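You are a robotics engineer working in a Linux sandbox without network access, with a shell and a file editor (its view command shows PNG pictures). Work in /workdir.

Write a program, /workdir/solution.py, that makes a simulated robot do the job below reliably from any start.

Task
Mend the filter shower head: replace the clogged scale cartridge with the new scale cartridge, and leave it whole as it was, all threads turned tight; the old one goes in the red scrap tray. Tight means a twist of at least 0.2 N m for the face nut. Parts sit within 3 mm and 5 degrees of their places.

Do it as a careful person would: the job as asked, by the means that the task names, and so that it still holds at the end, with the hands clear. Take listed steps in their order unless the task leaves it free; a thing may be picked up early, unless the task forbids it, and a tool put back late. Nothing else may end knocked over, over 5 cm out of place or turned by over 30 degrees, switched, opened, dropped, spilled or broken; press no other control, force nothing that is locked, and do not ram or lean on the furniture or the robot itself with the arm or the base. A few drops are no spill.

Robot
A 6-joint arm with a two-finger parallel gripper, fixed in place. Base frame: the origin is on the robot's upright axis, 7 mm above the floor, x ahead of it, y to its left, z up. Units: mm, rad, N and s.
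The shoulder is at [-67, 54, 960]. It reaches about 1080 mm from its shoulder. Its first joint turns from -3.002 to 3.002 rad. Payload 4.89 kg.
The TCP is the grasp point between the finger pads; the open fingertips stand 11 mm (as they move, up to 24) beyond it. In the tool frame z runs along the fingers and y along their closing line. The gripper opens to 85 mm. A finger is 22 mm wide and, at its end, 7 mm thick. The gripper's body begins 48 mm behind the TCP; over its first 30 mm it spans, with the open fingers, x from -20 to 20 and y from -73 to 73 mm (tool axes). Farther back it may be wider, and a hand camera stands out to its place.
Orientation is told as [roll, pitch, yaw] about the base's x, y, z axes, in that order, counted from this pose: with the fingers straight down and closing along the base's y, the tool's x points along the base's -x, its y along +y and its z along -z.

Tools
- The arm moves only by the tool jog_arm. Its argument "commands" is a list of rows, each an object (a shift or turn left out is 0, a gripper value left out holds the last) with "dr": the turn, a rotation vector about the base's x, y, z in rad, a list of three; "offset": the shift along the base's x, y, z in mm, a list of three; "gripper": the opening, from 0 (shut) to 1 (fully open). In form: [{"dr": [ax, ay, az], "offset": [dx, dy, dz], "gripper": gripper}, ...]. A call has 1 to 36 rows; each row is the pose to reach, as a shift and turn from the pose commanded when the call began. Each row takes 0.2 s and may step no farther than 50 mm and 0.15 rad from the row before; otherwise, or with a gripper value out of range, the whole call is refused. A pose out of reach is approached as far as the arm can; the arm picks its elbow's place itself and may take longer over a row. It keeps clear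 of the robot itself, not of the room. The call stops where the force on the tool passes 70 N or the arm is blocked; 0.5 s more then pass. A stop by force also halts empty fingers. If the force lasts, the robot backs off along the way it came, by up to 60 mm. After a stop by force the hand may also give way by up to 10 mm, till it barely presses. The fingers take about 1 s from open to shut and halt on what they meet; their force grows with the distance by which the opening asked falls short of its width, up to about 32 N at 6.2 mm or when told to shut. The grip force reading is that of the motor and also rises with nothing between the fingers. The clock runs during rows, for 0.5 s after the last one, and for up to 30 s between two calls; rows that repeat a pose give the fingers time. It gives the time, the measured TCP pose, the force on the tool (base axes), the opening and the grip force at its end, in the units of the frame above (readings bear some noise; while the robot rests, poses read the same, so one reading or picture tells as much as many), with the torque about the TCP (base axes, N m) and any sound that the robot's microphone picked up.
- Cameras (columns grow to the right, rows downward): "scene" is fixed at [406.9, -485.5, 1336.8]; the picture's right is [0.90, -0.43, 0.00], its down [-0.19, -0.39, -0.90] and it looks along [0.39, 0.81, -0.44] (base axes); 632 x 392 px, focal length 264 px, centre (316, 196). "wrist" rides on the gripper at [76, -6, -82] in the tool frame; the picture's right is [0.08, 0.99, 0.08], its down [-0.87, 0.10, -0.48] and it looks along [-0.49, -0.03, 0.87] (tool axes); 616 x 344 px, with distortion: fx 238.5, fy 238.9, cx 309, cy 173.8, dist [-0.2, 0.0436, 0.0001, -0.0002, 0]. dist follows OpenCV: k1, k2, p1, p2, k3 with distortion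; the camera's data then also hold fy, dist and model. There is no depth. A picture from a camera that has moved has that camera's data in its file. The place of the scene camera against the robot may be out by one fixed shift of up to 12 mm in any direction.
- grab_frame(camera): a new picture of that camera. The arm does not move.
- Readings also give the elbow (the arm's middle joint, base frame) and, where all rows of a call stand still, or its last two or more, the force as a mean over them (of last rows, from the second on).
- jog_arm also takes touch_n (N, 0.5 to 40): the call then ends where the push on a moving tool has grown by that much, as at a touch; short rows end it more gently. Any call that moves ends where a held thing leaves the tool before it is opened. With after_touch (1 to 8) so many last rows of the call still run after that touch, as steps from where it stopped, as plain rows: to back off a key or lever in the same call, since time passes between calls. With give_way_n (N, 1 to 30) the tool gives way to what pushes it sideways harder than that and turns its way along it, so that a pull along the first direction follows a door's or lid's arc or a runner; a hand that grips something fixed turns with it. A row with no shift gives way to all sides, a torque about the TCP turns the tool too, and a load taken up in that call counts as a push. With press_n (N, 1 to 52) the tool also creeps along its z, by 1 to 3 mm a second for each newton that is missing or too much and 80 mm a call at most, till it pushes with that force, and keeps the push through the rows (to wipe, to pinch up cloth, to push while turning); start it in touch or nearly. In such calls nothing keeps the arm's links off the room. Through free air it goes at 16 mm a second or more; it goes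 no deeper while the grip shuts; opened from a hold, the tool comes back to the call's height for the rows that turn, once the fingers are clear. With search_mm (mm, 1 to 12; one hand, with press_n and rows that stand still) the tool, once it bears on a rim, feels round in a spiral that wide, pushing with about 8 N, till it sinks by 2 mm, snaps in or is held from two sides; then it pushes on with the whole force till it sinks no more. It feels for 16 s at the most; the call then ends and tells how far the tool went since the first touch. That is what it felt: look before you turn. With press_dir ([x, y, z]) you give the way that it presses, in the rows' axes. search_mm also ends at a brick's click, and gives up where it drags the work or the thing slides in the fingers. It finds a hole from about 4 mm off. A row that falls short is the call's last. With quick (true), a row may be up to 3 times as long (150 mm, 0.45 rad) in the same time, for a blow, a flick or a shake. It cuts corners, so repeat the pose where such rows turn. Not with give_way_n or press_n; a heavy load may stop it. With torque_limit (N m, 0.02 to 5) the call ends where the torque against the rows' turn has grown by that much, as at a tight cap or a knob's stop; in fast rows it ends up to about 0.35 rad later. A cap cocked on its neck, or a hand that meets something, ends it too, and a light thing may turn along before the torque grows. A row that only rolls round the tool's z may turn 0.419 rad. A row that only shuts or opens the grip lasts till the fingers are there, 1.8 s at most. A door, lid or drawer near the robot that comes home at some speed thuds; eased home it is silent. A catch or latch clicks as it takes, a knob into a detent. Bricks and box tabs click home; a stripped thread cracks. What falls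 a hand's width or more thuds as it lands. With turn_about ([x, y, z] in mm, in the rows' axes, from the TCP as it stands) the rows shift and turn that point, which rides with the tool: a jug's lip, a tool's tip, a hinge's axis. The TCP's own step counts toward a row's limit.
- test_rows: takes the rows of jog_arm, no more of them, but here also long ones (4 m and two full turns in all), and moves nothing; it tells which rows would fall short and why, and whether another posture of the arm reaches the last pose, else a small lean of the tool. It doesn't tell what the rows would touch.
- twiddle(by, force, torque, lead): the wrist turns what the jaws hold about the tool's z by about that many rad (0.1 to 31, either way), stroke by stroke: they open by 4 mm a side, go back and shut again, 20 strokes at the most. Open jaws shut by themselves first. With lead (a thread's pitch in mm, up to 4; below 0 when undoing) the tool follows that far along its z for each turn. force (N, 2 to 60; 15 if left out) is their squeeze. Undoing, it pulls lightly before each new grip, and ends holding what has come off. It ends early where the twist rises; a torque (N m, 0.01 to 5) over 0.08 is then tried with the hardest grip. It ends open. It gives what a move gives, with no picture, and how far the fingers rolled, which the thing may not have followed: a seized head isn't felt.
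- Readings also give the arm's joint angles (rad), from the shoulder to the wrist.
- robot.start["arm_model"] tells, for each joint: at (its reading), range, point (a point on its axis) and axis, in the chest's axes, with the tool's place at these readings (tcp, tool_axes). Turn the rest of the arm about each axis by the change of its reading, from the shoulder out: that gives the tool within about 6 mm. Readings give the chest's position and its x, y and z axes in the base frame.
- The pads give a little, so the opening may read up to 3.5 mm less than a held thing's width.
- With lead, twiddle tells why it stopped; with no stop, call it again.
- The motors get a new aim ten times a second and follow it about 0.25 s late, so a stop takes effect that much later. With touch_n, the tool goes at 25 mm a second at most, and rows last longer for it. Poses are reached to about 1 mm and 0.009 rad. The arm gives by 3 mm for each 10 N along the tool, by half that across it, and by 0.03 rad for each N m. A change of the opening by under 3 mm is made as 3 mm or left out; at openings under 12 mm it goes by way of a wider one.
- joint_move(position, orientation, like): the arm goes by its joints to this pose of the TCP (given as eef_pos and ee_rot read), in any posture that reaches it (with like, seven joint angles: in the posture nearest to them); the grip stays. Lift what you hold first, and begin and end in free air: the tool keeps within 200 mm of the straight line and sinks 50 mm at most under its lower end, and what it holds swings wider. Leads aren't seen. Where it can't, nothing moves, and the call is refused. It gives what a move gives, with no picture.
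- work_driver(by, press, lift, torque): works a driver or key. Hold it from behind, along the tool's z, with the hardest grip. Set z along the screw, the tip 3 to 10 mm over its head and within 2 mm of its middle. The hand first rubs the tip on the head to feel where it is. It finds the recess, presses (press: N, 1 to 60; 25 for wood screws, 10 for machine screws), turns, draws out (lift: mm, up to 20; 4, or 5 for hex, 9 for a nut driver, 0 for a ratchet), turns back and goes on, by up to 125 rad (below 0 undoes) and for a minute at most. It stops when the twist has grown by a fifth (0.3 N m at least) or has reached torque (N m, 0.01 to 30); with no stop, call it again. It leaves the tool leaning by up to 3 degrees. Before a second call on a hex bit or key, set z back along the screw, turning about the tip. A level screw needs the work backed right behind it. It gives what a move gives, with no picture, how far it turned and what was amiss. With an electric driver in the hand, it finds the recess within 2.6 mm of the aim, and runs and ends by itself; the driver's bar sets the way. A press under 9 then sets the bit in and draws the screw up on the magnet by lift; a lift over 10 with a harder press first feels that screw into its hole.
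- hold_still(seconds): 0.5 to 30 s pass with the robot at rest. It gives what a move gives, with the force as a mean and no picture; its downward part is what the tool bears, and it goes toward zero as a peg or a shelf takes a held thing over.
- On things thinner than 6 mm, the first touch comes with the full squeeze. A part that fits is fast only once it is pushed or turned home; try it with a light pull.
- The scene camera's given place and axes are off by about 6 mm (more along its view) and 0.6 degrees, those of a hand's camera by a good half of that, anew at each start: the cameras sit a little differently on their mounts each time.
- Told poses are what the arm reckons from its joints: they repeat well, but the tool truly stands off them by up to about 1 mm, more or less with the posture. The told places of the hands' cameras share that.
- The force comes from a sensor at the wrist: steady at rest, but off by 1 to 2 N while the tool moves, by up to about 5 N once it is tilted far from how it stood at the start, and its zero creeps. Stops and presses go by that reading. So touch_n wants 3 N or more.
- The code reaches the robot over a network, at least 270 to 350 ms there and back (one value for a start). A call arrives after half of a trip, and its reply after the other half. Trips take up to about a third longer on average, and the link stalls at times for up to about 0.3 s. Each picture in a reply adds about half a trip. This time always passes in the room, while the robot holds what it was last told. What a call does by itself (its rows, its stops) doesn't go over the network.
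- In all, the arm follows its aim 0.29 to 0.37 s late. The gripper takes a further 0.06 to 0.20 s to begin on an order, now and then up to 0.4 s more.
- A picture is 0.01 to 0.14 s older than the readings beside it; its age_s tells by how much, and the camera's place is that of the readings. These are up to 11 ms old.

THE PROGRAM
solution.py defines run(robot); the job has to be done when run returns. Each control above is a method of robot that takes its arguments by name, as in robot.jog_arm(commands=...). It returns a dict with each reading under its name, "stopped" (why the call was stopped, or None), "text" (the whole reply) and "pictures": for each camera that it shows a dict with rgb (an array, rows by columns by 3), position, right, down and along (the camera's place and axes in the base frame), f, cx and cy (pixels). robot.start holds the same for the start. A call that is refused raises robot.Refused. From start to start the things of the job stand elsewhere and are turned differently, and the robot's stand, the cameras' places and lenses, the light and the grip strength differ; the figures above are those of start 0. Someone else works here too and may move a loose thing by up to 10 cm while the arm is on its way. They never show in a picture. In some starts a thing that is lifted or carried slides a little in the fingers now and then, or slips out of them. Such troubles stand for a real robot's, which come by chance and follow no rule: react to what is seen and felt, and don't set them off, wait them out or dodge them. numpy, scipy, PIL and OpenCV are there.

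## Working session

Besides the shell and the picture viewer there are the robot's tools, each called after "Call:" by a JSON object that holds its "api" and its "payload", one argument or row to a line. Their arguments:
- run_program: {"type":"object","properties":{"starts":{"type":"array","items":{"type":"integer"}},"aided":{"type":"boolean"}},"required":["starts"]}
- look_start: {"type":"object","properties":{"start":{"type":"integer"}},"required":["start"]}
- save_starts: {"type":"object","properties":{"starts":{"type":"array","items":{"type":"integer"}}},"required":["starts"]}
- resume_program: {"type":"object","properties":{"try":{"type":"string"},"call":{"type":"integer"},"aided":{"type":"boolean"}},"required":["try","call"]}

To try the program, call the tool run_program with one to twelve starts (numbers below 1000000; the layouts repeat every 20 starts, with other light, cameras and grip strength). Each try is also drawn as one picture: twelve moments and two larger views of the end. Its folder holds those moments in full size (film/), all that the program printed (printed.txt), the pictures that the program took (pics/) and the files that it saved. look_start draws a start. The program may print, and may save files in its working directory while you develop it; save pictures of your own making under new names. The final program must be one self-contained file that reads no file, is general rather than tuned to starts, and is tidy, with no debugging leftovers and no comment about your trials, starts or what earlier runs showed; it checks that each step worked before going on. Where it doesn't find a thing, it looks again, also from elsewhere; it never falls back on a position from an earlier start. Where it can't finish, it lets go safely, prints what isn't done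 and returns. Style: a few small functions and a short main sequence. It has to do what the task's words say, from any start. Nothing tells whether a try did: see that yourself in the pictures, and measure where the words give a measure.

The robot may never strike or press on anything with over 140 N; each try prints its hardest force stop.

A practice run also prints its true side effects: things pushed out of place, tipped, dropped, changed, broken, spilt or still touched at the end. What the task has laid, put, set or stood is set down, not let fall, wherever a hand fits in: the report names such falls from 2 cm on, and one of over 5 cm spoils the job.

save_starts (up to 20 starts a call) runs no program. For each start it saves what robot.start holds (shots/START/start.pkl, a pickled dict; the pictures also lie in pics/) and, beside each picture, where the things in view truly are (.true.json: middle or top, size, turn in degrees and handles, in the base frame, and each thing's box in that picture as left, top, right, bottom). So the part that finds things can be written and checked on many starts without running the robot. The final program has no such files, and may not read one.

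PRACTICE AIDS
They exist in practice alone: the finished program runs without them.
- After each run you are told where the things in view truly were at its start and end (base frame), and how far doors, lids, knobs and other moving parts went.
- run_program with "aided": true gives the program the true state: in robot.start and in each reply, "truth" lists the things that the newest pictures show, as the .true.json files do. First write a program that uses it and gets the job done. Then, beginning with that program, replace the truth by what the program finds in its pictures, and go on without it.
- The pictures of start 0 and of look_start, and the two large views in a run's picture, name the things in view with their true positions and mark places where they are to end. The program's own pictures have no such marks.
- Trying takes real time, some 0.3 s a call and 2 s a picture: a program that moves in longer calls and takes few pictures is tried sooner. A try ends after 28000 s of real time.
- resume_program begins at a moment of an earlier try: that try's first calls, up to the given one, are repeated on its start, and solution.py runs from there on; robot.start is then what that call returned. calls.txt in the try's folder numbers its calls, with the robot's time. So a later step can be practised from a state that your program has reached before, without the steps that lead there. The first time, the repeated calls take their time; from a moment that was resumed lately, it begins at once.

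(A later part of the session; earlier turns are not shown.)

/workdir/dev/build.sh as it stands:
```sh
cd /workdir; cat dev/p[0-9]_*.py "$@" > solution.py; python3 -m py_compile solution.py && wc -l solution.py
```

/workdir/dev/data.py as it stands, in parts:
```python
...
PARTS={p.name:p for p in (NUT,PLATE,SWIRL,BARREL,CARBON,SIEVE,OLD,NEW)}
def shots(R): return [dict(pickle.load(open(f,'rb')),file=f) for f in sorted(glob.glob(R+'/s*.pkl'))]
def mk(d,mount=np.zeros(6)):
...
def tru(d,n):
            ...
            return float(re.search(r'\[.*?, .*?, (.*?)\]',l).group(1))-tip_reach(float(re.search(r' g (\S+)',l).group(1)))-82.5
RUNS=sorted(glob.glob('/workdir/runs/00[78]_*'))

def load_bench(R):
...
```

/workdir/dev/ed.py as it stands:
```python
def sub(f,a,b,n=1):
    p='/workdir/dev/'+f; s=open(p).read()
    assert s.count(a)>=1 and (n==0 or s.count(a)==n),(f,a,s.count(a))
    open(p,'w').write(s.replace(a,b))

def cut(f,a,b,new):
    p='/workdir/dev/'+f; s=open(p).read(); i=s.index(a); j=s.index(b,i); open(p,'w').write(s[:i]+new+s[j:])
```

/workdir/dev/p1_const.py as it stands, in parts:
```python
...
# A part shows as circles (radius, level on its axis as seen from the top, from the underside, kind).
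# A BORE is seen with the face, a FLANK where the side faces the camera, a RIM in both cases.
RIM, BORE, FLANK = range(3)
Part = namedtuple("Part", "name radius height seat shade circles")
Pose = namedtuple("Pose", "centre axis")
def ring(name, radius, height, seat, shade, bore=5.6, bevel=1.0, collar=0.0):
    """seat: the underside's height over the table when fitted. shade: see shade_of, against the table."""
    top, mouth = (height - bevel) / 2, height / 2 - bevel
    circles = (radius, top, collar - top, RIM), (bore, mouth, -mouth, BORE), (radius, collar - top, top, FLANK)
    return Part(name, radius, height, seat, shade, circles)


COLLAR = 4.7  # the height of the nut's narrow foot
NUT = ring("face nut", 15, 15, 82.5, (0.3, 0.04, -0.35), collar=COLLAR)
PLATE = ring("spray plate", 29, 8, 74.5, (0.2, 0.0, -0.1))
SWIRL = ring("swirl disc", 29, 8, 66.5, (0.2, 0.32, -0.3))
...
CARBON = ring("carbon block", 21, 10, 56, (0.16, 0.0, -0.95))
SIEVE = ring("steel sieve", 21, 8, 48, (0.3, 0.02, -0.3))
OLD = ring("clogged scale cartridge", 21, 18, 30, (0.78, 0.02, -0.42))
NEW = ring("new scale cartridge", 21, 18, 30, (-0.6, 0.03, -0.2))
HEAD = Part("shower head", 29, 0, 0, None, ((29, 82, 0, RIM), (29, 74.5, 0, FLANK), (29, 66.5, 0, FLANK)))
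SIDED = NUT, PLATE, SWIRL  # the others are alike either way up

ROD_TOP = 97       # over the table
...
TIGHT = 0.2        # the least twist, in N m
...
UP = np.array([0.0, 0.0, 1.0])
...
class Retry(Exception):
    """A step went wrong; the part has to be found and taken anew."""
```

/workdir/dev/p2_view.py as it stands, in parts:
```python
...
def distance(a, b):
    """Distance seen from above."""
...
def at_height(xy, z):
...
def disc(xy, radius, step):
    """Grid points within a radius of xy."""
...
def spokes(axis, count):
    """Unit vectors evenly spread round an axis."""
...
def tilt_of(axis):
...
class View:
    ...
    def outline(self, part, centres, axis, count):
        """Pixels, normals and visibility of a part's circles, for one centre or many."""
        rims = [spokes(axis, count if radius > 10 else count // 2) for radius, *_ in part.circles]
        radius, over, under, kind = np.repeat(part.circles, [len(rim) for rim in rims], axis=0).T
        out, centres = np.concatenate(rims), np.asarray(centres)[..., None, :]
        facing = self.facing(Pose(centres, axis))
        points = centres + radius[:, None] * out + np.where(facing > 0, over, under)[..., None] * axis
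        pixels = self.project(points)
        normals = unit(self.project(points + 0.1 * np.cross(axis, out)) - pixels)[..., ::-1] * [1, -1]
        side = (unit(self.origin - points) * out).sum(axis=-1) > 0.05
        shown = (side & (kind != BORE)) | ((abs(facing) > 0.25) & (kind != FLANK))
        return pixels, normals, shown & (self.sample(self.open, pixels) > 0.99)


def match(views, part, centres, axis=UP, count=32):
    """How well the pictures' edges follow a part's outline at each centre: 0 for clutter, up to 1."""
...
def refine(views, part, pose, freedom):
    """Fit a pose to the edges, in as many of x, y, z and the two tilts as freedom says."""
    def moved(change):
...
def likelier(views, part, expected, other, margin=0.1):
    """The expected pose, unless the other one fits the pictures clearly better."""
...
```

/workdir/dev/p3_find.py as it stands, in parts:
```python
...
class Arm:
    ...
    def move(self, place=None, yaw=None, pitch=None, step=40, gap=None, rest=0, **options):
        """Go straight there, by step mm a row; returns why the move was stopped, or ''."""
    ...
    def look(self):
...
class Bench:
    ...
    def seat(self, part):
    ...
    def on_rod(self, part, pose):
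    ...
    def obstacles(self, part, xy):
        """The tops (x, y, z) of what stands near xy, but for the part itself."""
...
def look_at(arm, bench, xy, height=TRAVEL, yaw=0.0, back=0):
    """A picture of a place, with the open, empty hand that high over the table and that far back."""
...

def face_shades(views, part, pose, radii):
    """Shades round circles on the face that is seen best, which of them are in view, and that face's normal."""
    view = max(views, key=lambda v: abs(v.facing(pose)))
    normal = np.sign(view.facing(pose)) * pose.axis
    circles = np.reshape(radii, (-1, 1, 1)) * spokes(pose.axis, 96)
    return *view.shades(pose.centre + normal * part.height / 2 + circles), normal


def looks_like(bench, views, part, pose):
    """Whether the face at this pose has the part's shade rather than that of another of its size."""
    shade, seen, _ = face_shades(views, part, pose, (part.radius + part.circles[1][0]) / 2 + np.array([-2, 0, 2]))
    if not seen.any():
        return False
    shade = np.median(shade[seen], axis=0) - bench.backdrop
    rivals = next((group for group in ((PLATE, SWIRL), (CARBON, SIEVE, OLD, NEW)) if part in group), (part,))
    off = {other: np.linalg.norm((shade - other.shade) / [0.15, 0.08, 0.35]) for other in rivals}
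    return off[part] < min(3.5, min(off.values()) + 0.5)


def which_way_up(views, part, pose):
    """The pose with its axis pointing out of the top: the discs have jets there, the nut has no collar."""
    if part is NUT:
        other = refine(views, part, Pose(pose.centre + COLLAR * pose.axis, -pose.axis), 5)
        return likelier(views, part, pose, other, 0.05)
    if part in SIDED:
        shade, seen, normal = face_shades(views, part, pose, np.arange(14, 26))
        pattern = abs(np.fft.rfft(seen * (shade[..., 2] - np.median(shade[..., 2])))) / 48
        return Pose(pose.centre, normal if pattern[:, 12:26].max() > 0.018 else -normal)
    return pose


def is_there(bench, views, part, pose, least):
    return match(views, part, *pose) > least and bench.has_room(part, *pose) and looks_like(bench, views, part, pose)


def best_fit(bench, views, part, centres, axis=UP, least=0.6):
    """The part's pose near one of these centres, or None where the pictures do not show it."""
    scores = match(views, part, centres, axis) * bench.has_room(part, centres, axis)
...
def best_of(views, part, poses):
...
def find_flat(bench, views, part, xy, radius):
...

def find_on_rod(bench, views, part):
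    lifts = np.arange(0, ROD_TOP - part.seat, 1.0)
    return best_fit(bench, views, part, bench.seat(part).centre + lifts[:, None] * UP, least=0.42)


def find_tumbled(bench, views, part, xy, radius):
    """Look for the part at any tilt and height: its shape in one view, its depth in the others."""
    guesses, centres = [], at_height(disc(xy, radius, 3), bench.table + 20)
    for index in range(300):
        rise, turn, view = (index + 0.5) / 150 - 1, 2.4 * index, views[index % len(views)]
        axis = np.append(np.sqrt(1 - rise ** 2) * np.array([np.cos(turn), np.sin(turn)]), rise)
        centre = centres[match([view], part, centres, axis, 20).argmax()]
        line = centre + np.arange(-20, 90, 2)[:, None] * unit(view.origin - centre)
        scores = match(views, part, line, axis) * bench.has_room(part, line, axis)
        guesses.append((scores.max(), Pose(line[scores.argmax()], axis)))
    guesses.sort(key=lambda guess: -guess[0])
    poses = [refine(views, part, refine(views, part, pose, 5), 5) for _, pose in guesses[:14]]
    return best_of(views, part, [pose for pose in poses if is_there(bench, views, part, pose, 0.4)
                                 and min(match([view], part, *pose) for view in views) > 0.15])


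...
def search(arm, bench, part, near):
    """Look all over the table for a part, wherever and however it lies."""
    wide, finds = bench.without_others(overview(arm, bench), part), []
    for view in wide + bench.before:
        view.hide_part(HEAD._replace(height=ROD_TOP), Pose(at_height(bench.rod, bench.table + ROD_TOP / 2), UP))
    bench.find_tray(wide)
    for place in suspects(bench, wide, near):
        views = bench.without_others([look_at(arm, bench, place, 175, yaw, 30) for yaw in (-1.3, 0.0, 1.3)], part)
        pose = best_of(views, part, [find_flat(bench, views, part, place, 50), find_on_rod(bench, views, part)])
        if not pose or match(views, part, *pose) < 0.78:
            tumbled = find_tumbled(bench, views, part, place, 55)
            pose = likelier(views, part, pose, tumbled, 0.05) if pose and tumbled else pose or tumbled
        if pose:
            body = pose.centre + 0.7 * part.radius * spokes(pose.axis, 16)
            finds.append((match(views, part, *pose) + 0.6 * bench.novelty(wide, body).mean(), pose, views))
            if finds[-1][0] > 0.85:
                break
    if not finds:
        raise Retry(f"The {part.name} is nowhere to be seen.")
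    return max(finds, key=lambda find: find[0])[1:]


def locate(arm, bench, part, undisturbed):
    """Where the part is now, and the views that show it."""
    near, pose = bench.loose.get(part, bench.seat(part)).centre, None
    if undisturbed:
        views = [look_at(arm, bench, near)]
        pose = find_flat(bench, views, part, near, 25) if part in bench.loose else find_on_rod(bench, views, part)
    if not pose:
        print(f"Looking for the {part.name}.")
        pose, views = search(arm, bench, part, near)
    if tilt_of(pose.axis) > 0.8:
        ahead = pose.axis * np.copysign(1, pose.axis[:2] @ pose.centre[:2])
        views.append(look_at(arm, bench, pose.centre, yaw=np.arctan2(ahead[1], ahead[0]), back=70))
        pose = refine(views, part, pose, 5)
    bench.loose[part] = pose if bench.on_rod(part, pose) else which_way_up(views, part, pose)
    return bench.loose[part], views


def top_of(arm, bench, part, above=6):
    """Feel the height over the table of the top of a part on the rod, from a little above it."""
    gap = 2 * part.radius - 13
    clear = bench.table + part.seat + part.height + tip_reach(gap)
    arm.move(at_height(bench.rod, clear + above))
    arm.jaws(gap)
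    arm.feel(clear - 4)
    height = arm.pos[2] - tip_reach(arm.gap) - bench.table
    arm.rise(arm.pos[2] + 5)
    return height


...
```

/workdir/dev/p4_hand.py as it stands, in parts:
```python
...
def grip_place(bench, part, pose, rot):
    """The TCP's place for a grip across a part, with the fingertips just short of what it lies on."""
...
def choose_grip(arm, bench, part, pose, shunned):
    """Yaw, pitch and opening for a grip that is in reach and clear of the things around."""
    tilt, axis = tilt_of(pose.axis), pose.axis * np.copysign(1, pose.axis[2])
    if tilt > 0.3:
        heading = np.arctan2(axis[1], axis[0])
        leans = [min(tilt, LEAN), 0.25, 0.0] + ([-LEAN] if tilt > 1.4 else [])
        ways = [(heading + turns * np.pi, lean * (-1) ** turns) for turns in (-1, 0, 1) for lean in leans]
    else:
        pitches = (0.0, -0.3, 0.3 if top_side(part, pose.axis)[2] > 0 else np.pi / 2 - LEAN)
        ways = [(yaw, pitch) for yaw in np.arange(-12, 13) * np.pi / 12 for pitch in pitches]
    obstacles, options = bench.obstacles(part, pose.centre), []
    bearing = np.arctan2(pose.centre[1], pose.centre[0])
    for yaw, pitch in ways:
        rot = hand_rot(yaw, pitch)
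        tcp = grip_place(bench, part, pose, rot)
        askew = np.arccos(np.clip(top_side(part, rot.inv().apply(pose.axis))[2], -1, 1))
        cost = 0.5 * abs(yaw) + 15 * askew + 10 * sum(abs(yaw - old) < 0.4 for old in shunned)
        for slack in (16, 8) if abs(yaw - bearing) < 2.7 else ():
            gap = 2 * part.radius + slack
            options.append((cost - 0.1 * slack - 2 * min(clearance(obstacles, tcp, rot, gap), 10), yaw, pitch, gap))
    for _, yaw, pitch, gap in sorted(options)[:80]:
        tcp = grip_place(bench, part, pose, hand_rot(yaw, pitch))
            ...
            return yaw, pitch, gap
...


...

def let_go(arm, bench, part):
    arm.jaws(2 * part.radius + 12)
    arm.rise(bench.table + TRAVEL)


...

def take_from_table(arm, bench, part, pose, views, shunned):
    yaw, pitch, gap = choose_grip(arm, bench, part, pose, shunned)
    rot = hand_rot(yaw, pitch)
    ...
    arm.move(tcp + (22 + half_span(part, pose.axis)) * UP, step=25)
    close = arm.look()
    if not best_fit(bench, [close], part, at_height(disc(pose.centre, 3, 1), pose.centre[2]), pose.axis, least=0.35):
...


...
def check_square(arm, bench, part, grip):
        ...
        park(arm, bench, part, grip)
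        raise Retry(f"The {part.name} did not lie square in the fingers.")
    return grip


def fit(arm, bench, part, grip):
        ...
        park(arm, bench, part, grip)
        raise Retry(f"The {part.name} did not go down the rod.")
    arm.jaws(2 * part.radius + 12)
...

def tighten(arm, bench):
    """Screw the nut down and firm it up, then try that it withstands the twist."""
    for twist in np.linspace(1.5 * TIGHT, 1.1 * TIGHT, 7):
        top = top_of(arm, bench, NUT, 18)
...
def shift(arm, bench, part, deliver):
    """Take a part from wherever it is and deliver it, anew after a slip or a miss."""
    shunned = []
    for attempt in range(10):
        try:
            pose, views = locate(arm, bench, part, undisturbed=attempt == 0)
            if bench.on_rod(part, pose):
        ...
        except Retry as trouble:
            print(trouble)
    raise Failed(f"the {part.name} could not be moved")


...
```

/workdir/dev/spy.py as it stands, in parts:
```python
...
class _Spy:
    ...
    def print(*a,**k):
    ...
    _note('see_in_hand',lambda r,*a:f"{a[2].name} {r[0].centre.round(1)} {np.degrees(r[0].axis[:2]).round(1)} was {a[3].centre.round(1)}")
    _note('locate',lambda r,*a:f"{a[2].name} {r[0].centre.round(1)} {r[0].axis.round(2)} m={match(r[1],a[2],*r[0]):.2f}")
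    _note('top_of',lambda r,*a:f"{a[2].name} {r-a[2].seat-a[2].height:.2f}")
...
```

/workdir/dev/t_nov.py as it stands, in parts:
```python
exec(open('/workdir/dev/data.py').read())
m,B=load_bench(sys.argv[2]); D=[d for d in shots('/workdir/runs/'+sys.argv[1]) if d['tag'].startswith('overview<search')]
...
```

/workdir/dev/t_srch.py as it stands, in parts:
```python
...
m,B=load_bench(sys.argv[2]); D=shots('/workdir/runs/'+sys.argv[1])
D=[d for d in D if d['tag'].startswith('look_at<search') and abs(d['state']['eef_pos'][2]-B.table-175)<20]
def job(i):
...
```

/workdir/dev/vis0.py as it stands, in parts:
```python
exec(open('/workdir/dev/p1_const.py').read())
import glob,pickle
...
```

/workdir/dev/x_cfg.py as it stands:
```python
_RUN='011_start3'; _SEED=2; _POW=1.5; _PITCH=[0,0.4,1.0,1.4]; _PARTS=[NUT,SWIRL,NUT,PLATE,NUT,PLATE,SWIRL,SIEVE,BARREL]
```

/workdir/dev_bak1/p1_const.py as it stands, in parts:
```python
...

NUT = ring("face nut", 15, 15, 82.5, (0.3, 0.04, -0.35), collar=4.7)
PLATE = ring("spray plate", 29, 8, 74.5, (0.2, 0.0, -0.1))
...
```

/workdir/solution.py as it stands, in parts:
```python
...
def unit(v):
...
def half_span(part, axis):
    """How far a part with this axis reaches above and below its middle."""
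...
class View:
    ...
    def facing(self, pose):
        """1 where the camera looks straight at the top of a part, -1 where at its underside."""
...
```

View /workdir/dev/v1.png

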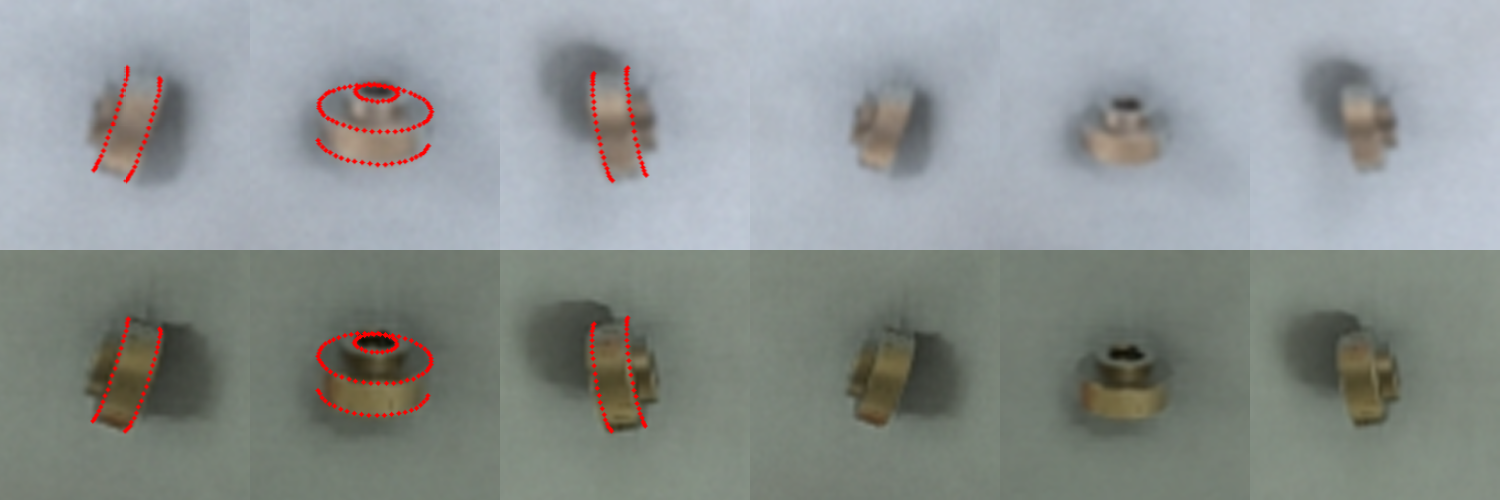

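```bash
cd /workdir && python3 - <<'E'
exec(open('/workdir/dev/ed.py').read())
sub('p1_const.py','''# A BORE is seen with the face, a FLANK where the side faces the camera, a RIM in both cases.
RIM, BORE, FLANK = range(3)''','''# A BORE is seen with the face, a FLANK where the side faces the camera, a RIM in both cases,
# and a FOOT like a flank, but not from the top.
RIM, BORE, FLANK, FOOT = range(4)''')
sub('p1_const.py','''    return Part(name, radius, height, seat, shade, circles)
''','''    foot = ((0.6 * radius, -top, -top, FOOT),) if collar else ()
    return Part(name, radius, height, seat, shade, circles + foot)
''')
sub('p1_const.py',"COLLAR = 4.7  # the height of the nut's narrow foot\n",'')
sub('p1_const.py','collar=COLLAR','collar=4.7')
sub('p2_view.py','''        shown = (side & (kind != BORE)) | ((abs(facing) > 0.25) & (kind != FLANK))
''','''        face = abs(facing) > 0.25
        shown = np.choose(kind.astype(int), [side | face, face, side, side & (facing < 0.25)])
''')
cut('p3_find.py','def which_way_up','def is_there','''def which_way_up(views, part, pose):
    """The pose of the swirl disc or spray plate with its axis pointing out of the face that has the jets."""
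    shade, seen, normal = face_shades(views, part, pose, np.arange(14, 26))
    pattern = abs(np.fft.rfft(seen * (shade[..., 2] - np.median(shade[..., 2])))) / 48
    return Pose(pose.centre, normal if pattern[:, 12:26].max() > 0.018 else -normal)


''')
sub('p3_find.py','def find_on_rod','''def find_standing(bench, views, part, xy, radius):
    centres = at_height(disc(xy, radius, 2), bench.table + part.radius)
    axes = sorted(spokes(UP, 48), key=lambda axis: -match(views, part, centres, axis, 20).max())
    return best_of(views, part, [best_fit(bench, views, part, centres, axis, 0.3) for axis in axes[:6]])


def find_on_rod''')
sub('p3_find.py','def find_tumbled(bench, views, part, xy, radius):\n    """Look for the part at any tilt and height: its shape','def find_propped(bench, views, part, xy, radius):\n    """Look for the part on or against another thing, at any tilt: its shape')
sub('p3_find.py','''    return best_of(views, part, [pose for pose in poses if is_there(bench, views, part, pose, 0.4)
                                 and min(match([view], part, *pose) for view in views) > 0.15])
''','''    props = bench.obstacles(part, xy)
    return best_of(views, part, [pose for pose in poses if is_there(bench, views, part, pose, 0.4)
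                                 and min(match([view], part, *pose) for view in views) > 0.15
                                 and (distance(props, pose.centre) < part.radius + 25).any()])


def find_anyhow(bench, views, part, xy):
    """The part's pose near xy, with the usual ways to lie tried first."""
    pose = best_of(views, part, [find_flat(bench, views, part, xy, 50), find_on_rod(bench, views, part)])
    for finder in find_standing, find_propped:
        if not pose or match(views, part, *pose) < 0.78:
            other = finder(bench, views, part, xy, 45)
            pose = likelier(views, part, pose, other, 0.07) if pose and other else pose or other
    return pose
''')
cut('p3_find.py','        pose = best_of(views, part, [find_flat(bench, views, part, place','        if pose:\n            body','        pose = find_anyhow(bench, views, part, place)\n')
cut('p3_find.py','    if tilt_of(pose.axis) > 0.8:\n        ahead','def top_of','''    if part in (PLATE, SWIRL) and not bench.on_rod(part, pose):
        if tilt_of(pose.axis) > 0.8:
            ahead = pose.axis * np.copysign(1, pose.axis[:2] @ pose.centre[:2])
            views.append(look_at(arm, bench, pose.centre, yaw=np.arctan2(ahead[1], ahead[0]), back=70))
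        pose = which_way_up(views, part, pose)
    bench.loose[part] = pose
    return pose, match(views, part, *pose)


''')
sub('p3_find.py','"""Where the part is now, and the views that show it."""','"""Where the part is now, and how well the pictures match that."""')
sub('p4_hand.py','def take_from_table(arm, bench, part, pose, views, shunned):','def take_from_table(arm, bench, part, pose, score, shunned):')
cut('p4_hand.py','    close = arm.look()','    tcp = grip_place(bench, part, pose, rot)\n    arm.move(at_height(tcp, arm.goal','''    pose = best_fit(bench, [arm.look()], part, at_height(disc(pose.centre, 3, 1), pose.centre[2]), pose.axis, score / 2)
    if not pose:
        raise Retry(f"The {part.name} has moved.")
''')
sub('p4_hand.py','pose, views = locate(','pose, score = locate(')
sub('p4_hand.py','take_from_table(arm, bench, part, pose, views, shunned)','take_from_table(arm, bench, part, pose, score, shunned)')
sub('p4_hand.py','for twist in np.linspace(1.5 * TIGHT, 1.1 * TIGHT, 7):','for twist in TIGHT * np.array([1.5, 1.5, 1.5, 1.5, 1.3, 1.2, 1.1]):')
sub('spy.py','m={match(r[1],a[2],*r[0]):.2f}','m={r[1]:.2f}')
E
cat > dev/t1.py <<'E'
exec(open('/workdir/dev/data.py').read())
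for run,b in (('018_start39','018_start39'),('016_start3','011_start3'),('015_start3','011_start3')):
    m,B=load_bench(b)
    D=[d for d in shots('/workdir/runs/'+run) if d['tag'].startswith('look_at<search') and abs(d['state']['eef_pos'][2]-B.table-175)<20]; n=0
    for i in range(0,len(D),3):
        P=PARTS[D[i]['tag'].split(':')[1].replace('_',' ')]; t=tru(D[i+1],P.name); place=np.array(D[i+1]['state']['eef_pos'][:2])+[40,0]
        if not t or t['tilt'] in(0,180) or distance(t['centre'],place)>45 or n>3: continue
        V=[mk(d,m) for d in D[i:i+3]]; t0=time.time(); p=find_anyhow(B,V,P,place); n+=1
        print(run,P.name,t['tilt'],p and (p.centre-t['centre'],p.axis,round(match(V,P,*p),2)),round(time.time()-t0), p and P is NUT and 'other sign %.2f'%match(V,P,*refine(V,P,Pose(p.centre+4.7*p.axis,-p.axis),2)))
E
python3 dev/t1.py | sed 's/array//g; s/np.float64//g'
```

```text
018_start39 face nut 90 (([13.84, -3.57,  0.24]), ([-1.  ,  0.09,  0.  ]), (0.45)) 19 other sign 0.32
018_start39 face nut 90 (([14.09,  2.1 ,  0.24]), ([-1.  , -0.04,  0.  ]), (0.45)) 18 other sign 0.29
018_start39 face nut 90 (([14.11,  1.34,  0.24]), ([-1.  , -0.04,  0.  ]), (0.48)) 20 other sign 0.34
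016_start3 face nut 161 (([-20.97,  -5.51,   3.5 ]), ([-0.94,  0.35,  0.  ]), (0.34)) 18 other sign 0.32
016_start3 face nut 90 (([-0.39,  0.77, -0.5 ]), ([1.  , 0.04, 0.  ]), (0.47)) 17 other sign 0.40
016_start3 swirl disc 90 (([ 0.43,  0.92, -0.5 ]), ([-1.  , -0.04,  0.  ]), (0.69)) 14 False
015_start3 face nut 90 (([-0.22,  0.29, -0.5 ]), ([1.  , 0.04, 0.  ]), (0.48)) 17 other sign 0.40
015_start3 face nut 90 (([-0.08,  0.18, -0.5 ]), ([1.  , 0.04, 0.  ]), (0.52)) 16 other sign 0.43
015_start3 face nut 90 (([-0.22,  0.43, -0.5 ]), ([1.  , 0.04, 0.  ]), (0.49)) 16 other sign 0.40
```

```bash
cd /workdir && python3 - <<'E'
exec(open('/workdir/dev/ed.py').read())
cut('p3_find.py','def face_shades','def is_there','''def looks_like(bench, views, part, pose):
    """Whether what faces up at this pose has the part's shade, not that of a shadow or a part of its size."""
    axis = pose.axis * np.copysign(1, pose.axis[2])
    rivals = [other.shade for other in next((group for group in ALIKE if part in group), ())]
    if tilt_of(axis) < 0.8:
        radii = (part.radius + part.circles[1][0]) / 2 + np.array([-2, 0, 2])
        points = axis * part.height / 2 + radii[:, None, None] * spokes(axis, 32)
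    else:
        rim = spokes(axis, 48)
        points = axis * np.mean(part.circles[0][1:3]) + part.radius * rim[rim[:, 2] > 0.85 * rim[:, 2].max()]
        rivals.append(SHADOW)
    shades = np.concatenate([shade[seen] for shade, seen in (view.shades(pose.centre + points) for view in views)])
    if not len(shades):
        return False
    off = np.linalg.norm((np.median(shades, axis=0) - bench.backdrop - [part.shade, *rivals]) / [0.15, 0.08, 0.35], axis=1)
    return off[0] < min(3.5, off.min() + 0.5)


def which_way_up(views, part, pose):
    """The pose of the swirl disc or spray plate with its axis pointing out of the face that has the jets."""
    view = max(views, key=lambda v: abs(v.facing(pose)))
    normal = np.sign(view.facing(pose)) * pose.axis
    circles = np.arange(14, 26)[:, None, None] * spokes(normal, 96)
    shade, seen = view.shades(pose.centre + normal * part.height / 2 + circles)
    pattern = abs(np.fft.rfft(seen * (shade[..., 2] - np.median(shade[..., 2])))) / 48
    return Pose(pose.centre, normal if pattern[:, 12:26].max() > 0.018 else -normal)


''')
sub('p1_const.py','SIDED = NUT, PLATE, SWIRL  # the others are alike either way up\n','''SIDED = NUT, PLATE, SWIRL  # the others are the same either way up
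ALIKE = (PLATE, SWIRL), (CARBON, SIEVE, OLD, NEW)  # parts of one diameter, told apart by their shade
SHADOW = 0.08, 0.0, -0.3
''')
sub('p1_const.py','''taken anew."""
''','''taken anew."""


class LaidDown(Retry):
    """The part has been laid on the table for a better grip."""
''')
cut('p3_find.py','    near, pose = bench.loose.get','    if part in (PLATE, SWIRL) and not','''    last = bench.loose.get(part, bench.seat(part))
    views = [look_at(arm, bench, last.centre)] if undisturbed else []
    pose = undisturbed and find_as_left(bench, views, part, last)
    if not pose:
        print(f"Looking for the {part.name}.")
        pose, views = search(arm, bench, part, last.centre)
''')
sub('p3_find.py','def find_anyhow','''def find_as_left(bench, views, part, last):
    if bench.on_rod(part, last):
        return find_on_rod(bench, views, part)
    if tilt_of(last.axis) > 1.4:
        return best_fit(bench, views, part, at_height(disc(last.centre, 5, 1), last.centre[2]), last.axis, 0.3)
    return find_flat(bench, views, part, last.centre, 25)


def find_anyhow''')
sub('p4_hand.py','''    let_go(arm, bench, part)
    bench.loose[part] = Pose(at_height(xy, floor + part.height / 2), UP)
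''','''    axis = arm.rot.apply(grip.axis)
    axis = unit(axis * [1, 1, 0]) if tilt_of(axis) > 1.4 else UP
    bench.loose[part] = Pose(at_height(xy, floor + half_span(part, axis)), axis)
    let_go(arm, bench, part)
''')
sub('p4_hand.py','raise Retry(f"The {part.name} did not lie square','raise LaidDown(f"The {part.name} did not lie square')
sub('p4_hand.py','raise Retry(f"The {part.name} did not go down','raise LaidDown(f"The {part.name} did not go down')
sub('p4_hand.py','''    shunned = []
    for attempt in range(10):''','''    shunned, undisturbed = [], True
    for _ in range(12):''')
sub('p4_hand.py','undisturbed=attempt == 0)','undisturbed)')
sub('p4_hand.py','''            print(trouble)
''','''            print(trouble)
            undisturbed = isinstance(trouble, LaidDown)
''')
E
python3 dev/t1.py | sed 's/array//g; s/np.float64//g'; sh dev/build.sh dev/spy.py; python3 -m pyflakes solution.py 2>&1 | head
```

```text
018_start39 face nut 90 (([-0.26, -0.53,  0.24]), ([1.  , 0.04, 0.  ]), (0.35)) 18 other sign 0.34
018_start39 face nut 90 (([-0.32, -0.31,  0.24]), ([1.  , 0.04, 0.  ]), (0.38)) 18 other sign 0.35
018_start39 face nut 90 (([-0.38, -0.23,  0.24]), ([1.  , 0.04, 0.  ]), (0.38)) 18 other sign 0.35
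016_start3 face nut 161 (([-26.2 , -35.39,   3.5 ]), ([0.99, 0.17, 0.  ]), (0.3)) 17 other sign 0.27
016_start3 face nut 90 (([-0.39,  0.77, -0.5 ]), ([1.  , 0.04, 0.  ]), (0.47)) 16 other sign 0.40
016_start3 swirl disc 90 (([ 0.43,  0.92, -0.5 ]), ([-1.  , -0.04,  0.  ]), (0.69)) 13 False
015_start3 face nut 90 (([-0.22,  0.29, -0.5 ]), ([1.  , 0.04, 0.  ]), (0.48)) 18 other sign 0.40
015_start3 face nut 90 (([-0.08,  0.18, -0.5 ]), ([1.  , 0.04, 0.  ]), (0.52)) 17 other sign 0.43
015_start3 face nut 90 (([-0.22,  0.43, -0.5 ]), ([1.  , 0.04, 0.  ]), (0.49)) 16 other sign 0.40
1118 solution.py
python3.13: No module named pyflakes
```

Call:
{"api": "run_program", "payload": {
  "starts": [39],
  "aided": true
}}

```text
start 39: the program ran to its end; ended at 1107 s after 412 calls; force stops 0; side effects: none; picture: runs/019_start39/film.png
truly, at the start (base frame, mm): new scale cartridge middle [752.0, 62.0, 746.0], turned -146.0 degrees; filter barrel middle [898.0, 100.0, 785.0], turned -10.0 degrees; swirl disc middle [898.0, 100.0, 807.0], turned -10.0 degrees; spray plate middle [898.0, 100.0, 815.0], turned -10.0 degrees; face nut middle [898.0, 100.0, 829.0], turned 136.0 degrees; red scrap tray top [881.0, -31.0, 740.0], turned -163.0 degrees
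truly, at the end (base frame, mm): filter barrel middle [899.0, 100.0, 785.0], turned -31.0 degrees; swirl disc middle [899.0, 100.0, 807.0], turned -10.0 degrees; spray plate middle [899.0, 100.0, 815.0], turned -17.0 degrees; face nut middle [898.0, 100.0, 827.0], turned -31.0 degrees; clogged scale cartridge middle [880.0, -31.0, 750.0], turned -11.0 degrees; red scrap tray top [881.0, -31.0, 740.0], turned -163.0 degrees; scrap tray middle [881.0, -31.0, 749.0], turned -163.0 degrees; leaflet middle [1206.0, 57.0, 869.0], turned -116.0 degrees
The spray plate is not in the fingers.
Looking for the spray plate.
The filter barrel is not in the fingers.
Looking for the filter barrel.
The face nut withstands 0.30 N m.
The shower head is mended.
```

Call:
{"api": "run_program", "payload": {
  "starts": [21,22,24,27,28,29,31,32,13,35,36,37],
  "aided": true
}}

```text
start 21: the program ran to its end; ended at 1047 s after 349 calls; force stops 0; side effects: none; picture: runs/020_start21/film.png
truly, at the start (base frame, mm): new scale cartridge middle [715.0, 215.0, 740.0], turned 129.0 degrees; filter barrel middle [806.0, 180.0, 779.0], turned -6.0 degrees; swirl disc middle [806.0, 180.0, 802.0], turned -6.0 degrees; spray plate middle [806.0, 180.0, 809.0], turned -6.0 degrees; face nut middle [806.0, 180.0, 821.0], turned -6.0 degrees; red scrap tray top [698.0, -63.0, 735.0], turned 155.0 degrees; scrap tray middle [698.0, -63.0, 744.0], turned 155.0 degrees
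truly, at the end (base frame, mm): filter barrel middle [807.0, 180.0, 779.0], turned -6.0 degrees; swirl disc middle [806.0, 180.0, 802.0], turned -7.0 degrees; spray plate middle [806.0, 180.0, 810.0], turned -7.0 degrees; face nut middle [806.0, 180.0, 821.0], turned -2.0 degrees; clogged scale cartridge middle [700.0, -62.0, 744.0], turned -7.0 degrees; red scrap tray top [699.0, -63.0, 735.0], turned 155.0 degrees; leaflet middle [1084.0, 188.0, 864.0], turned -82.0 degrees; scrap tray middle [699.0, -63.0, 744.0], turned 155.0 degrees
The face nut withstands 0.30 N m.
The shower head is mended.

start 22: the program ran to its end; ended at 978 s after 350 calls; force stops 0; side effects: none; picture: runs/020_start22/film.png
truly, at the start (base frame, mm): new scale cartridge middle [558.0, 277.0, 744.0], turned 34.0 degrees; filter barrel middle [612.0, 421.0, 784.0], turned 10.0 degrees; swirl disc middle [612.0, 421.0, 806.0], turned 10.0 degrees; spray plate middle [612.0, 421.0, 814.0], turned 10.0 degrees; face nut middle [612.0, 421.0, 826.0], turned -153.0 degrees; red scrap tray top [741.0, 251.0, 739.0], turned -54.0 degrees; scrap tray middle [741.0, 251.0, 748.0], turned -54.0 degrees
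truly, at the end (base frame, mm): filter barrel middle [614.0, 421.0, 783.0], turned 10.0 degrees; swirl disc middle [613.0, 420.0, 806.0], turned 10.0 degrees; spray plate middle [613.0, 421.0, 813.0], turned 11.0 degrees; face nut middle [612.0, 421.0, 825.0], turned 147.0 degrees; clogged scale cartridge middle [741.0, 250.0, 748.0], turned 10.0 degrees; red scrap tray top [741.0, 251.0, 739.0], turned -54.0 degrees; scrap tray middle [741.0, 251.0, 748.0], turned -54.0 degrees; leaflet middle [929.0, 457.0, 868.0], turned -72.0 degrees
The face nut withstands 0.30 N m.
The shower head is mended.

start 24: the program ran to its end; ended at 1009 s after 351 calls; force stops 0; side effects: none; picture: runs/020_start24/film.png
truly, at the start (base frame, mm): new scale cartridge middle [709.0, -57.0, 752.0], turned 66.0 degrees; filter barrel middle [880.0, 52.0, 791.0], turned -12.0 degrees; swirl disc middle [880.0, 52.0, 813.0], turned -12.0 degrees; spray plate middle [880.0, 52.0, 821.0], turned -12.0 degrees; face nut middle [880.0, 52.0, 834.0], turned -90.0 degrees; red scrap tray top [824.0, -145.0, 746.0], turned 4.0 degrees; scrap tray middle [824.0, -145.0, 755.0], turned 4.0 degrees
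truly, at the end (base frame, mm): filter barrel middle [881.0, 52.0, 791.0], turned -14.0 degrees; swirl disc middle [881.0, 52.0, 813.0], turned -14.0 degrees; spray plate middle [880.0, 53.0, 821.0], turned -13.0 degrees; face nut middle [880.0, 52.0, 832.0], turned -155.0 degrees; clogged scale cartridge middle [823.0, -143.0, 756.0], turned -13.0 degrees; red scrap tray top [824.0, -145.0, 746.0], turned 4.0 degrees; scrap tray middle [824.0, -145.0, 755.0], turned 4.0 degrees; leaflet middle [1220.0, -127.0, 875.0], turned -108.0 degrees
The face nut withstands 0.30 N m.
The shower head is mended.

start 27: the program ran to its end; ended at 990 s after 349 calls; force stops 0; side effects: none; picture: runs/020_start27/film.png
truly, at the start (base frame, mm): new scale cartridge middle [786.0, 212.0, 742.0], turned 138.0 degrees; filter barrel middle [706.0, 106.0, 781.0], turned -9.0 degrees; swirl disc middle [706.0, 106.0, 804.0], turned -9.0 degrees; spray plate middle [706.0, 106.0, 812.0], turned -9.0 degrees; face nut middle [706.0, 106.0, 824.0], turned -28.0 degrees; red scrap tray top [678.0, -188.0, 737.0], turned -97.0 degrees
truly, at the end (base frame, mm): filter barrel middle [707.0, 105.0, 781.0], turned -10.0 degrees; swirl disc middle [707.0, 106.0, 804.0], turned -10.0 degrees; spray plate middle [707.0, 106.0, 812.0], turned -10.0 degrees; face nut middle [706.0, 106.0, 823.0], turned -18.0 degrees; clogged scale cartridge middle [678.0, -181.0, 746.0], turned -10.0 degrees; red scrap tray top [678.0, -188.0, 737.0], turned -97.0 degrees; leaflet middle [1018.0, 106.0, 866.0], turned -113.0 degrees; scrap tray middle [678.0, -188.0, 746.0], turned -97.0 degrees
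The face nut withstands 0.30 N m.
The shower head is mended.

start 28: the program ran to its end; ended at 1004 s after 349 calls; force stops 0; side effects: none; picture: runs/020_start28/film.png
truly, at the start (base frame, mm): new scale cartridge middle [921.0, 240.0, 749.0], turned 23.0 degrees; filter barrel middle [872.0, 131.0, 788.0], turned -7.0 degrees; swirl disc middle [872.0, 131.0, 811.0], turned -7.0 degrees; spray plate middle [872.0, 131.0, 819.0], turned -7.0 degrees; face nut middle [872.0, 131.0, 831.0], turned -25.0 degrees; red scrap tray top [840.0, -97.0, 744.0], turned -65.0 degrees; scrap tray middle [840.0, -97.0, 753.0], turned -65.0 degrees
truly, at the end (base frame, mm): filter barrel middle [873.0, 131.0, 788.0], turned -7.0 degrees; swirl disc middle [873.0, 131.0, 811.0], turned -7.0 degrees; spray plate middle [873.0, 131.0, 819.0], turned -7.0 degrees; face nut middle [872.0, 131.0, 830.0], turned -23.0 degrees; clogged scale cartridge middle [841.0, -94.0, 753.0], turned -7.0 degrees; red scrap tray top [840.0, -97.0, 744.0], turned -65.0 degrees; scrap tray middle [840.0, -97.0, 753.0], turned -65.0 degrees; leaflet middle [1162.0, -11.0, 873.0], turned -101.0 degrees
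The face nut withstands 0.30 N m.
The shower head is mended.

start 29: the program ran to its end; ended at 981 s after 350 calls; force stops 0; side effects: none; picture: runs/020_start29/film.png
truly, at the start (base frame, mm): new scale cartridge middle [659.0, 213.0, 756.0], turned 54.0 degrees; filter barrel middle [695.0, 323.0, 795.0], turned -2.0 degrees; swirl disc middle [695.0, 323.0, 818.0], turned -2.0 degrees; spray plate middle [695.0, 323.0, 826.0], turned -2.0 degrees; face nut middle [695.0, 323.0, 837.0], turned -2.0 degrees; red scrap tray top [667.0, 111.0, 751.0], turned -80.0 degrees
truly, at the end (base frame, mm): filter barrel middle [696.0, 323.0, 795.0], turned -2.0 degrees; swirl disc middle [696.0, 323.0, 818.0], turned -1.0 degrees; spray plate middle [696.0, 323.0, 826.0], turned -2.0 degrees; face nut middle [695.0, 323.0, 837.0], turned 2.0 degrees; clogged scale cartridge middle [666.0, 111.0, 760.0], turned -2.0 degrees; red scrap tray top [667.0, 111.0, 751.0], turned -80.0 degrees; scrap tray middle [667.0, 111.0, 760.0], turned -80.0 degrees; leaflet middle [1001.0, 199.0, 880.0], turned -110.0 degrees
The face nut withstands 0.30 N m.
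The shower head is mended.

start 31: the program ran to its end; ended at 1041 s after 380 calls; force stops 0; side effects: none; picture: runs/020_start31/film.png
truly, at the start (base frame, mm): new scale cartridge middle [574.0, 336.0, 748.0], turned 156.0 degrees; filter barrel middle [721.0, 407.0, 787.0], turned 13.0 degrees; swirl disc middle [721.0, 407.0, 809.0], turned 13.0 degrees; spray plate middle [721.0, 407.0, 817.0], turned 13.0 degrees; face nut middle [721.0, 407.0, 831.0], turned 151.0 degrees; red scrap tray top [706.0, 235.0, 742.0], turned -95.0 degrees; scrap tray middle [706.0, 235.0, 751.0], turned -95.0 degrees
truly, at the end (base frame, mm): filter barrel middle [721.0, 407.0, 787.0], turned 13.0 degrees; swirl disc middle [721.0, 407.0, 809.0], turned 25.0 degrees; spray plate middle [721.0, 407.0, 817.0], turned 14.0 degrees; face nut middle [721.0, 407.0, 828.0], turned -72.0 degrees; clogged scale cartridge middle [707.0, 234.0, 752.0], turned 14.0 degrees; red scrap tray top [706.0, 235.0, 742.0], turned -95.0 degrees; scrap tray middle [706.0, 235.0, 751.0], turned -95.0 degrees; leaflet middle [1069.0, 349.0, 871.0], turned -73.0 degrees
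The swirl disc is not in the fingers.
Looking for the swirl disc.
The face nut withstands 0.30 N m.
The shower head is mended.

start 32: the program ran to its end; ended at 1046 s after 350 calls; force stops 0; side effects: none; picture: runs/020_start32/film.png
truly, at the start (base frame, mm): new scale cartridge middle [656.0, 253.0, 757.0], turned 70.0 degrees; filter barrel middle [722.0, 408.0, 796.0], turned 4.0 degrees; swirl disc middle [722.0, 408.0, 818.0], turned 4.0 degrees; spray plate middle [722.0, 408.0, 826.0], turned 4.0 degrees; face nut middle [722.0, 408.0, 837.0], turned 4.0 degrees; red scrap tray top [761.0, 223.0, 751.0], turned -92.0 degrees; wall bracket pack middle [838.0, -114.0, 778.0], turned -85.0 degrees
truly, at the end (base frame, mm): filter barrel middle [723.0, 408.0, 796.0], turned 4.0 degrees; swirl disc middle [723.0, 408.0, 818.0], turned 4.0 degrees; spray plate middle [723.0, 408.0, 826.0], turned 4.0 degrees; face nut middle [722.0, 408.0, 838.0], turned 18.0 degrees; clogged scale cartridge middle [760.0, 223.0, 761.0], turned 4.0 degrees; red scrap tray top [761.0, 223.0, 751.0], turned -92.0 degrees; scrap tray middle [761.0, 223.0, 760.0], turned -92.0 degrees; leaflet middle [1060.0, 383.0, 880.0], turned -82.0 degrees
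The face nut withstands 0.30 N m.
The shower head is mended.

start 13: the program ran to its end; ended at 968 s after 342 calls; force stops 0; side effects: none; picture: runs/020_start13/film.png
truly, at the start (base frame, mm): new scale cartridge middle [778.0, 81.0, 755.0], turned -103.0 degrees; filter barrel middle [770.0, 243.0, 795.0], turned 1.0 degrees; swirl disc middle [770.0, 243.0, 817.0], turned 1.0 degrees; spray plate middle [770.0, 243.0, 825.0], turned 1.0 degrees; face nut middle [770.0, 243.0, 839.0], turned -19.0 degrees; red scrap tray top [584.0, 205.0, 750.0], turned -134.0 degrees
truly, at the end (base frame, mm): filter barrel middle [770.0, 243.0, 795.0], turned 1.0 degrees; swirl disc middle [770.0, 243.0, 817.0], turned 1.0 degrees; spray plate middle [771.0, 243.0, 825.0], turned 1.0 degrees; face nut middle [770.0, 243.0, 836.0], turned -7.0 degrees; clogged scale cartridge middle [584.0, 204.0, 759.0], turned 1.0 degrees; red scrap tray top [584.0, 205.0, 750.0], turned -134.0 degrees; scrap tray middle [584.0, 205.0, 759.0], turned -134.0 degrees; leaflet middle [1109.0, 181.0, 879.0], turned -93.0 degrees
The face nut withstands 0.30 N m.
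The shower head is mended.

start 35: the program ran to its end; ended at 1023 s after 373 calls; force stops 0; side effects: none; picture: runs/020_start35/film.png
truly, at the start (base frame, mm): new scale cartridge middle [743.0, 372.0, 741.0], turned -27.0 degrees; filter barrel middle [852.0, 354.0, 781.0], turned -1.0 degrees; swirl disc middle [852.0, 354.0, 803.0], turned -1.0 degrees; spray plate middle [852.0, 354.0, 811.0], turned -1.0 degrees; face nut middle [852.0, 354.0, 824.0], turned 91.0 degrees; red scrap tray top [851.0, 149.0, 736.0], turned 94.0 degrees; scrap tray middle [851.0, 149.0, 745.0], turned 94.0 degrees
truly, at the end (base frame, mm): filter barrel middle [852.0, 354.0, 781.0], turned 0.0 degrees; swirl disc middle [852.0, 354.0, 803.0], turned -2.0 degrees; spray plate middle [852.0, 353.0, 811.0], turned -1.0 degrees; face nut middle [852.0, 354.0, 822.0], turned -83.0 degrees; clogged scale cartridge middle [850.0, 149.0, 745.0], turned -1.0 degrees; red scrap tray top [851.0, 149.0, 736.0], turned 94.0 degrees; scrap tray middle [851.0, 149.0, 745.0], turned 94.0 degrees; leaflet middle [1161.0, 390.0, 865.0], turned -71.0 degrees
The filter barrel has moved.
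Looking for the filter barrel.
The face nut withstands 0.30 N m.
The shower head is mended.

start 36: the program ran to its end; ended at 955 s after 343 calls; force stops 0; side effects: none; picture: runs/020_start36/film.png
truly, at the start (base frame, mm): new scale cartridge middle [701.0, 87.0, 758.0], turned 23.0 degrees; filter barrel middle [832.0, 331.0, 798.0], turned 1.0 degrees; swirl disc middle [832.0, 331.0, 820.0], turned 1.0 degrees; spray plate middle [832.0, 331.0, 828.0], turned 1.0 degrees; face nut middle [832.0, 331.0, 842.0], turned -59.0 degrees; red scrap tray top [915.0, 145.0, 753.0], turned -91.0 degrees
truly, at the end (base frame, mm): filter barrel middle [832.0, 330.0, 798.0], turned 1.0 degrees; swirl disc middle [832.0, 331.0, 820.0], turned 1.0 degrees; spray plate middle [832.0, 330.0, 828.0], turned 1.0 degrees; face nut middle [832.0, 331.0, 839.0], turned -69.0 degrees; clogged scale cartridge middle [912.0, 144.0, 762.0], turned 1.0 degrees; red scrap tray top [915.0, 145.0, 753.0], turned -91.0 degrees; scrap tray middle [915.0, 145.0, 762.0], turned -91.0 degrees; leaflet middle [1133.0, 299.0, 882.0], turned -88.0 degrees
The face nut withstands 0.30 N m.
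The shower head is mended.

start 37: the program ran to its end; ended at 1040 s after 373 calls; force stops 0; side effects: none; picture: runs/020_start37/film.png
truly, at the start (base frame, mm): new scale cartridge middle [736.0, 229.0, 749.0], turned -88.0 degrees; filter barrel middle [753.0, 370.0, 788.0], turned 6.0 degrees; swirl disc middle [753.0, 370.0, 811.0], turned 6.0 degrees; spray plate middle [753.0, 370.0, 819.0], turned 6.0 degrees; face nut middle [753.0, 370.0, 832.0], turned 8.0 degrees; red scrap tray top [788.0, 123.0, 744.0], turned -66.0 degrees; wall bracket pack middle [848.0, -124.0, 770.0], turned -80.0 degrees
truly, at the end (base frame, mm): filter barrel middle [753.0, 370.0, 788.0], turned 6.0 degrees; swirl disc middle [753.0, 370.0, 811.0], turned 6.0 degrees; spray plate middle [753.0, 370.0, 819.0], turned 6.0 degrees; face nut middle [753.0, 370.0, 830.0], turned 10.0 degrees; clogged scale cartridge middle [788.0, 121.0, 753.0], turned 6.0 degrees; red scrap tray top [788.0, 123.0, 744.0], turned -66.0 degrees; scrap tray middle [788.0, 123.0, 753.0], turned -66.0 degrees; leaflet middle [1089.0, 399.0, 873.0], turned -92.0 degrees
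The steel sieve has moved.
Looking for the steel sieve.
The face nut withstands 0.30 N m.
The shower head is mended.
```

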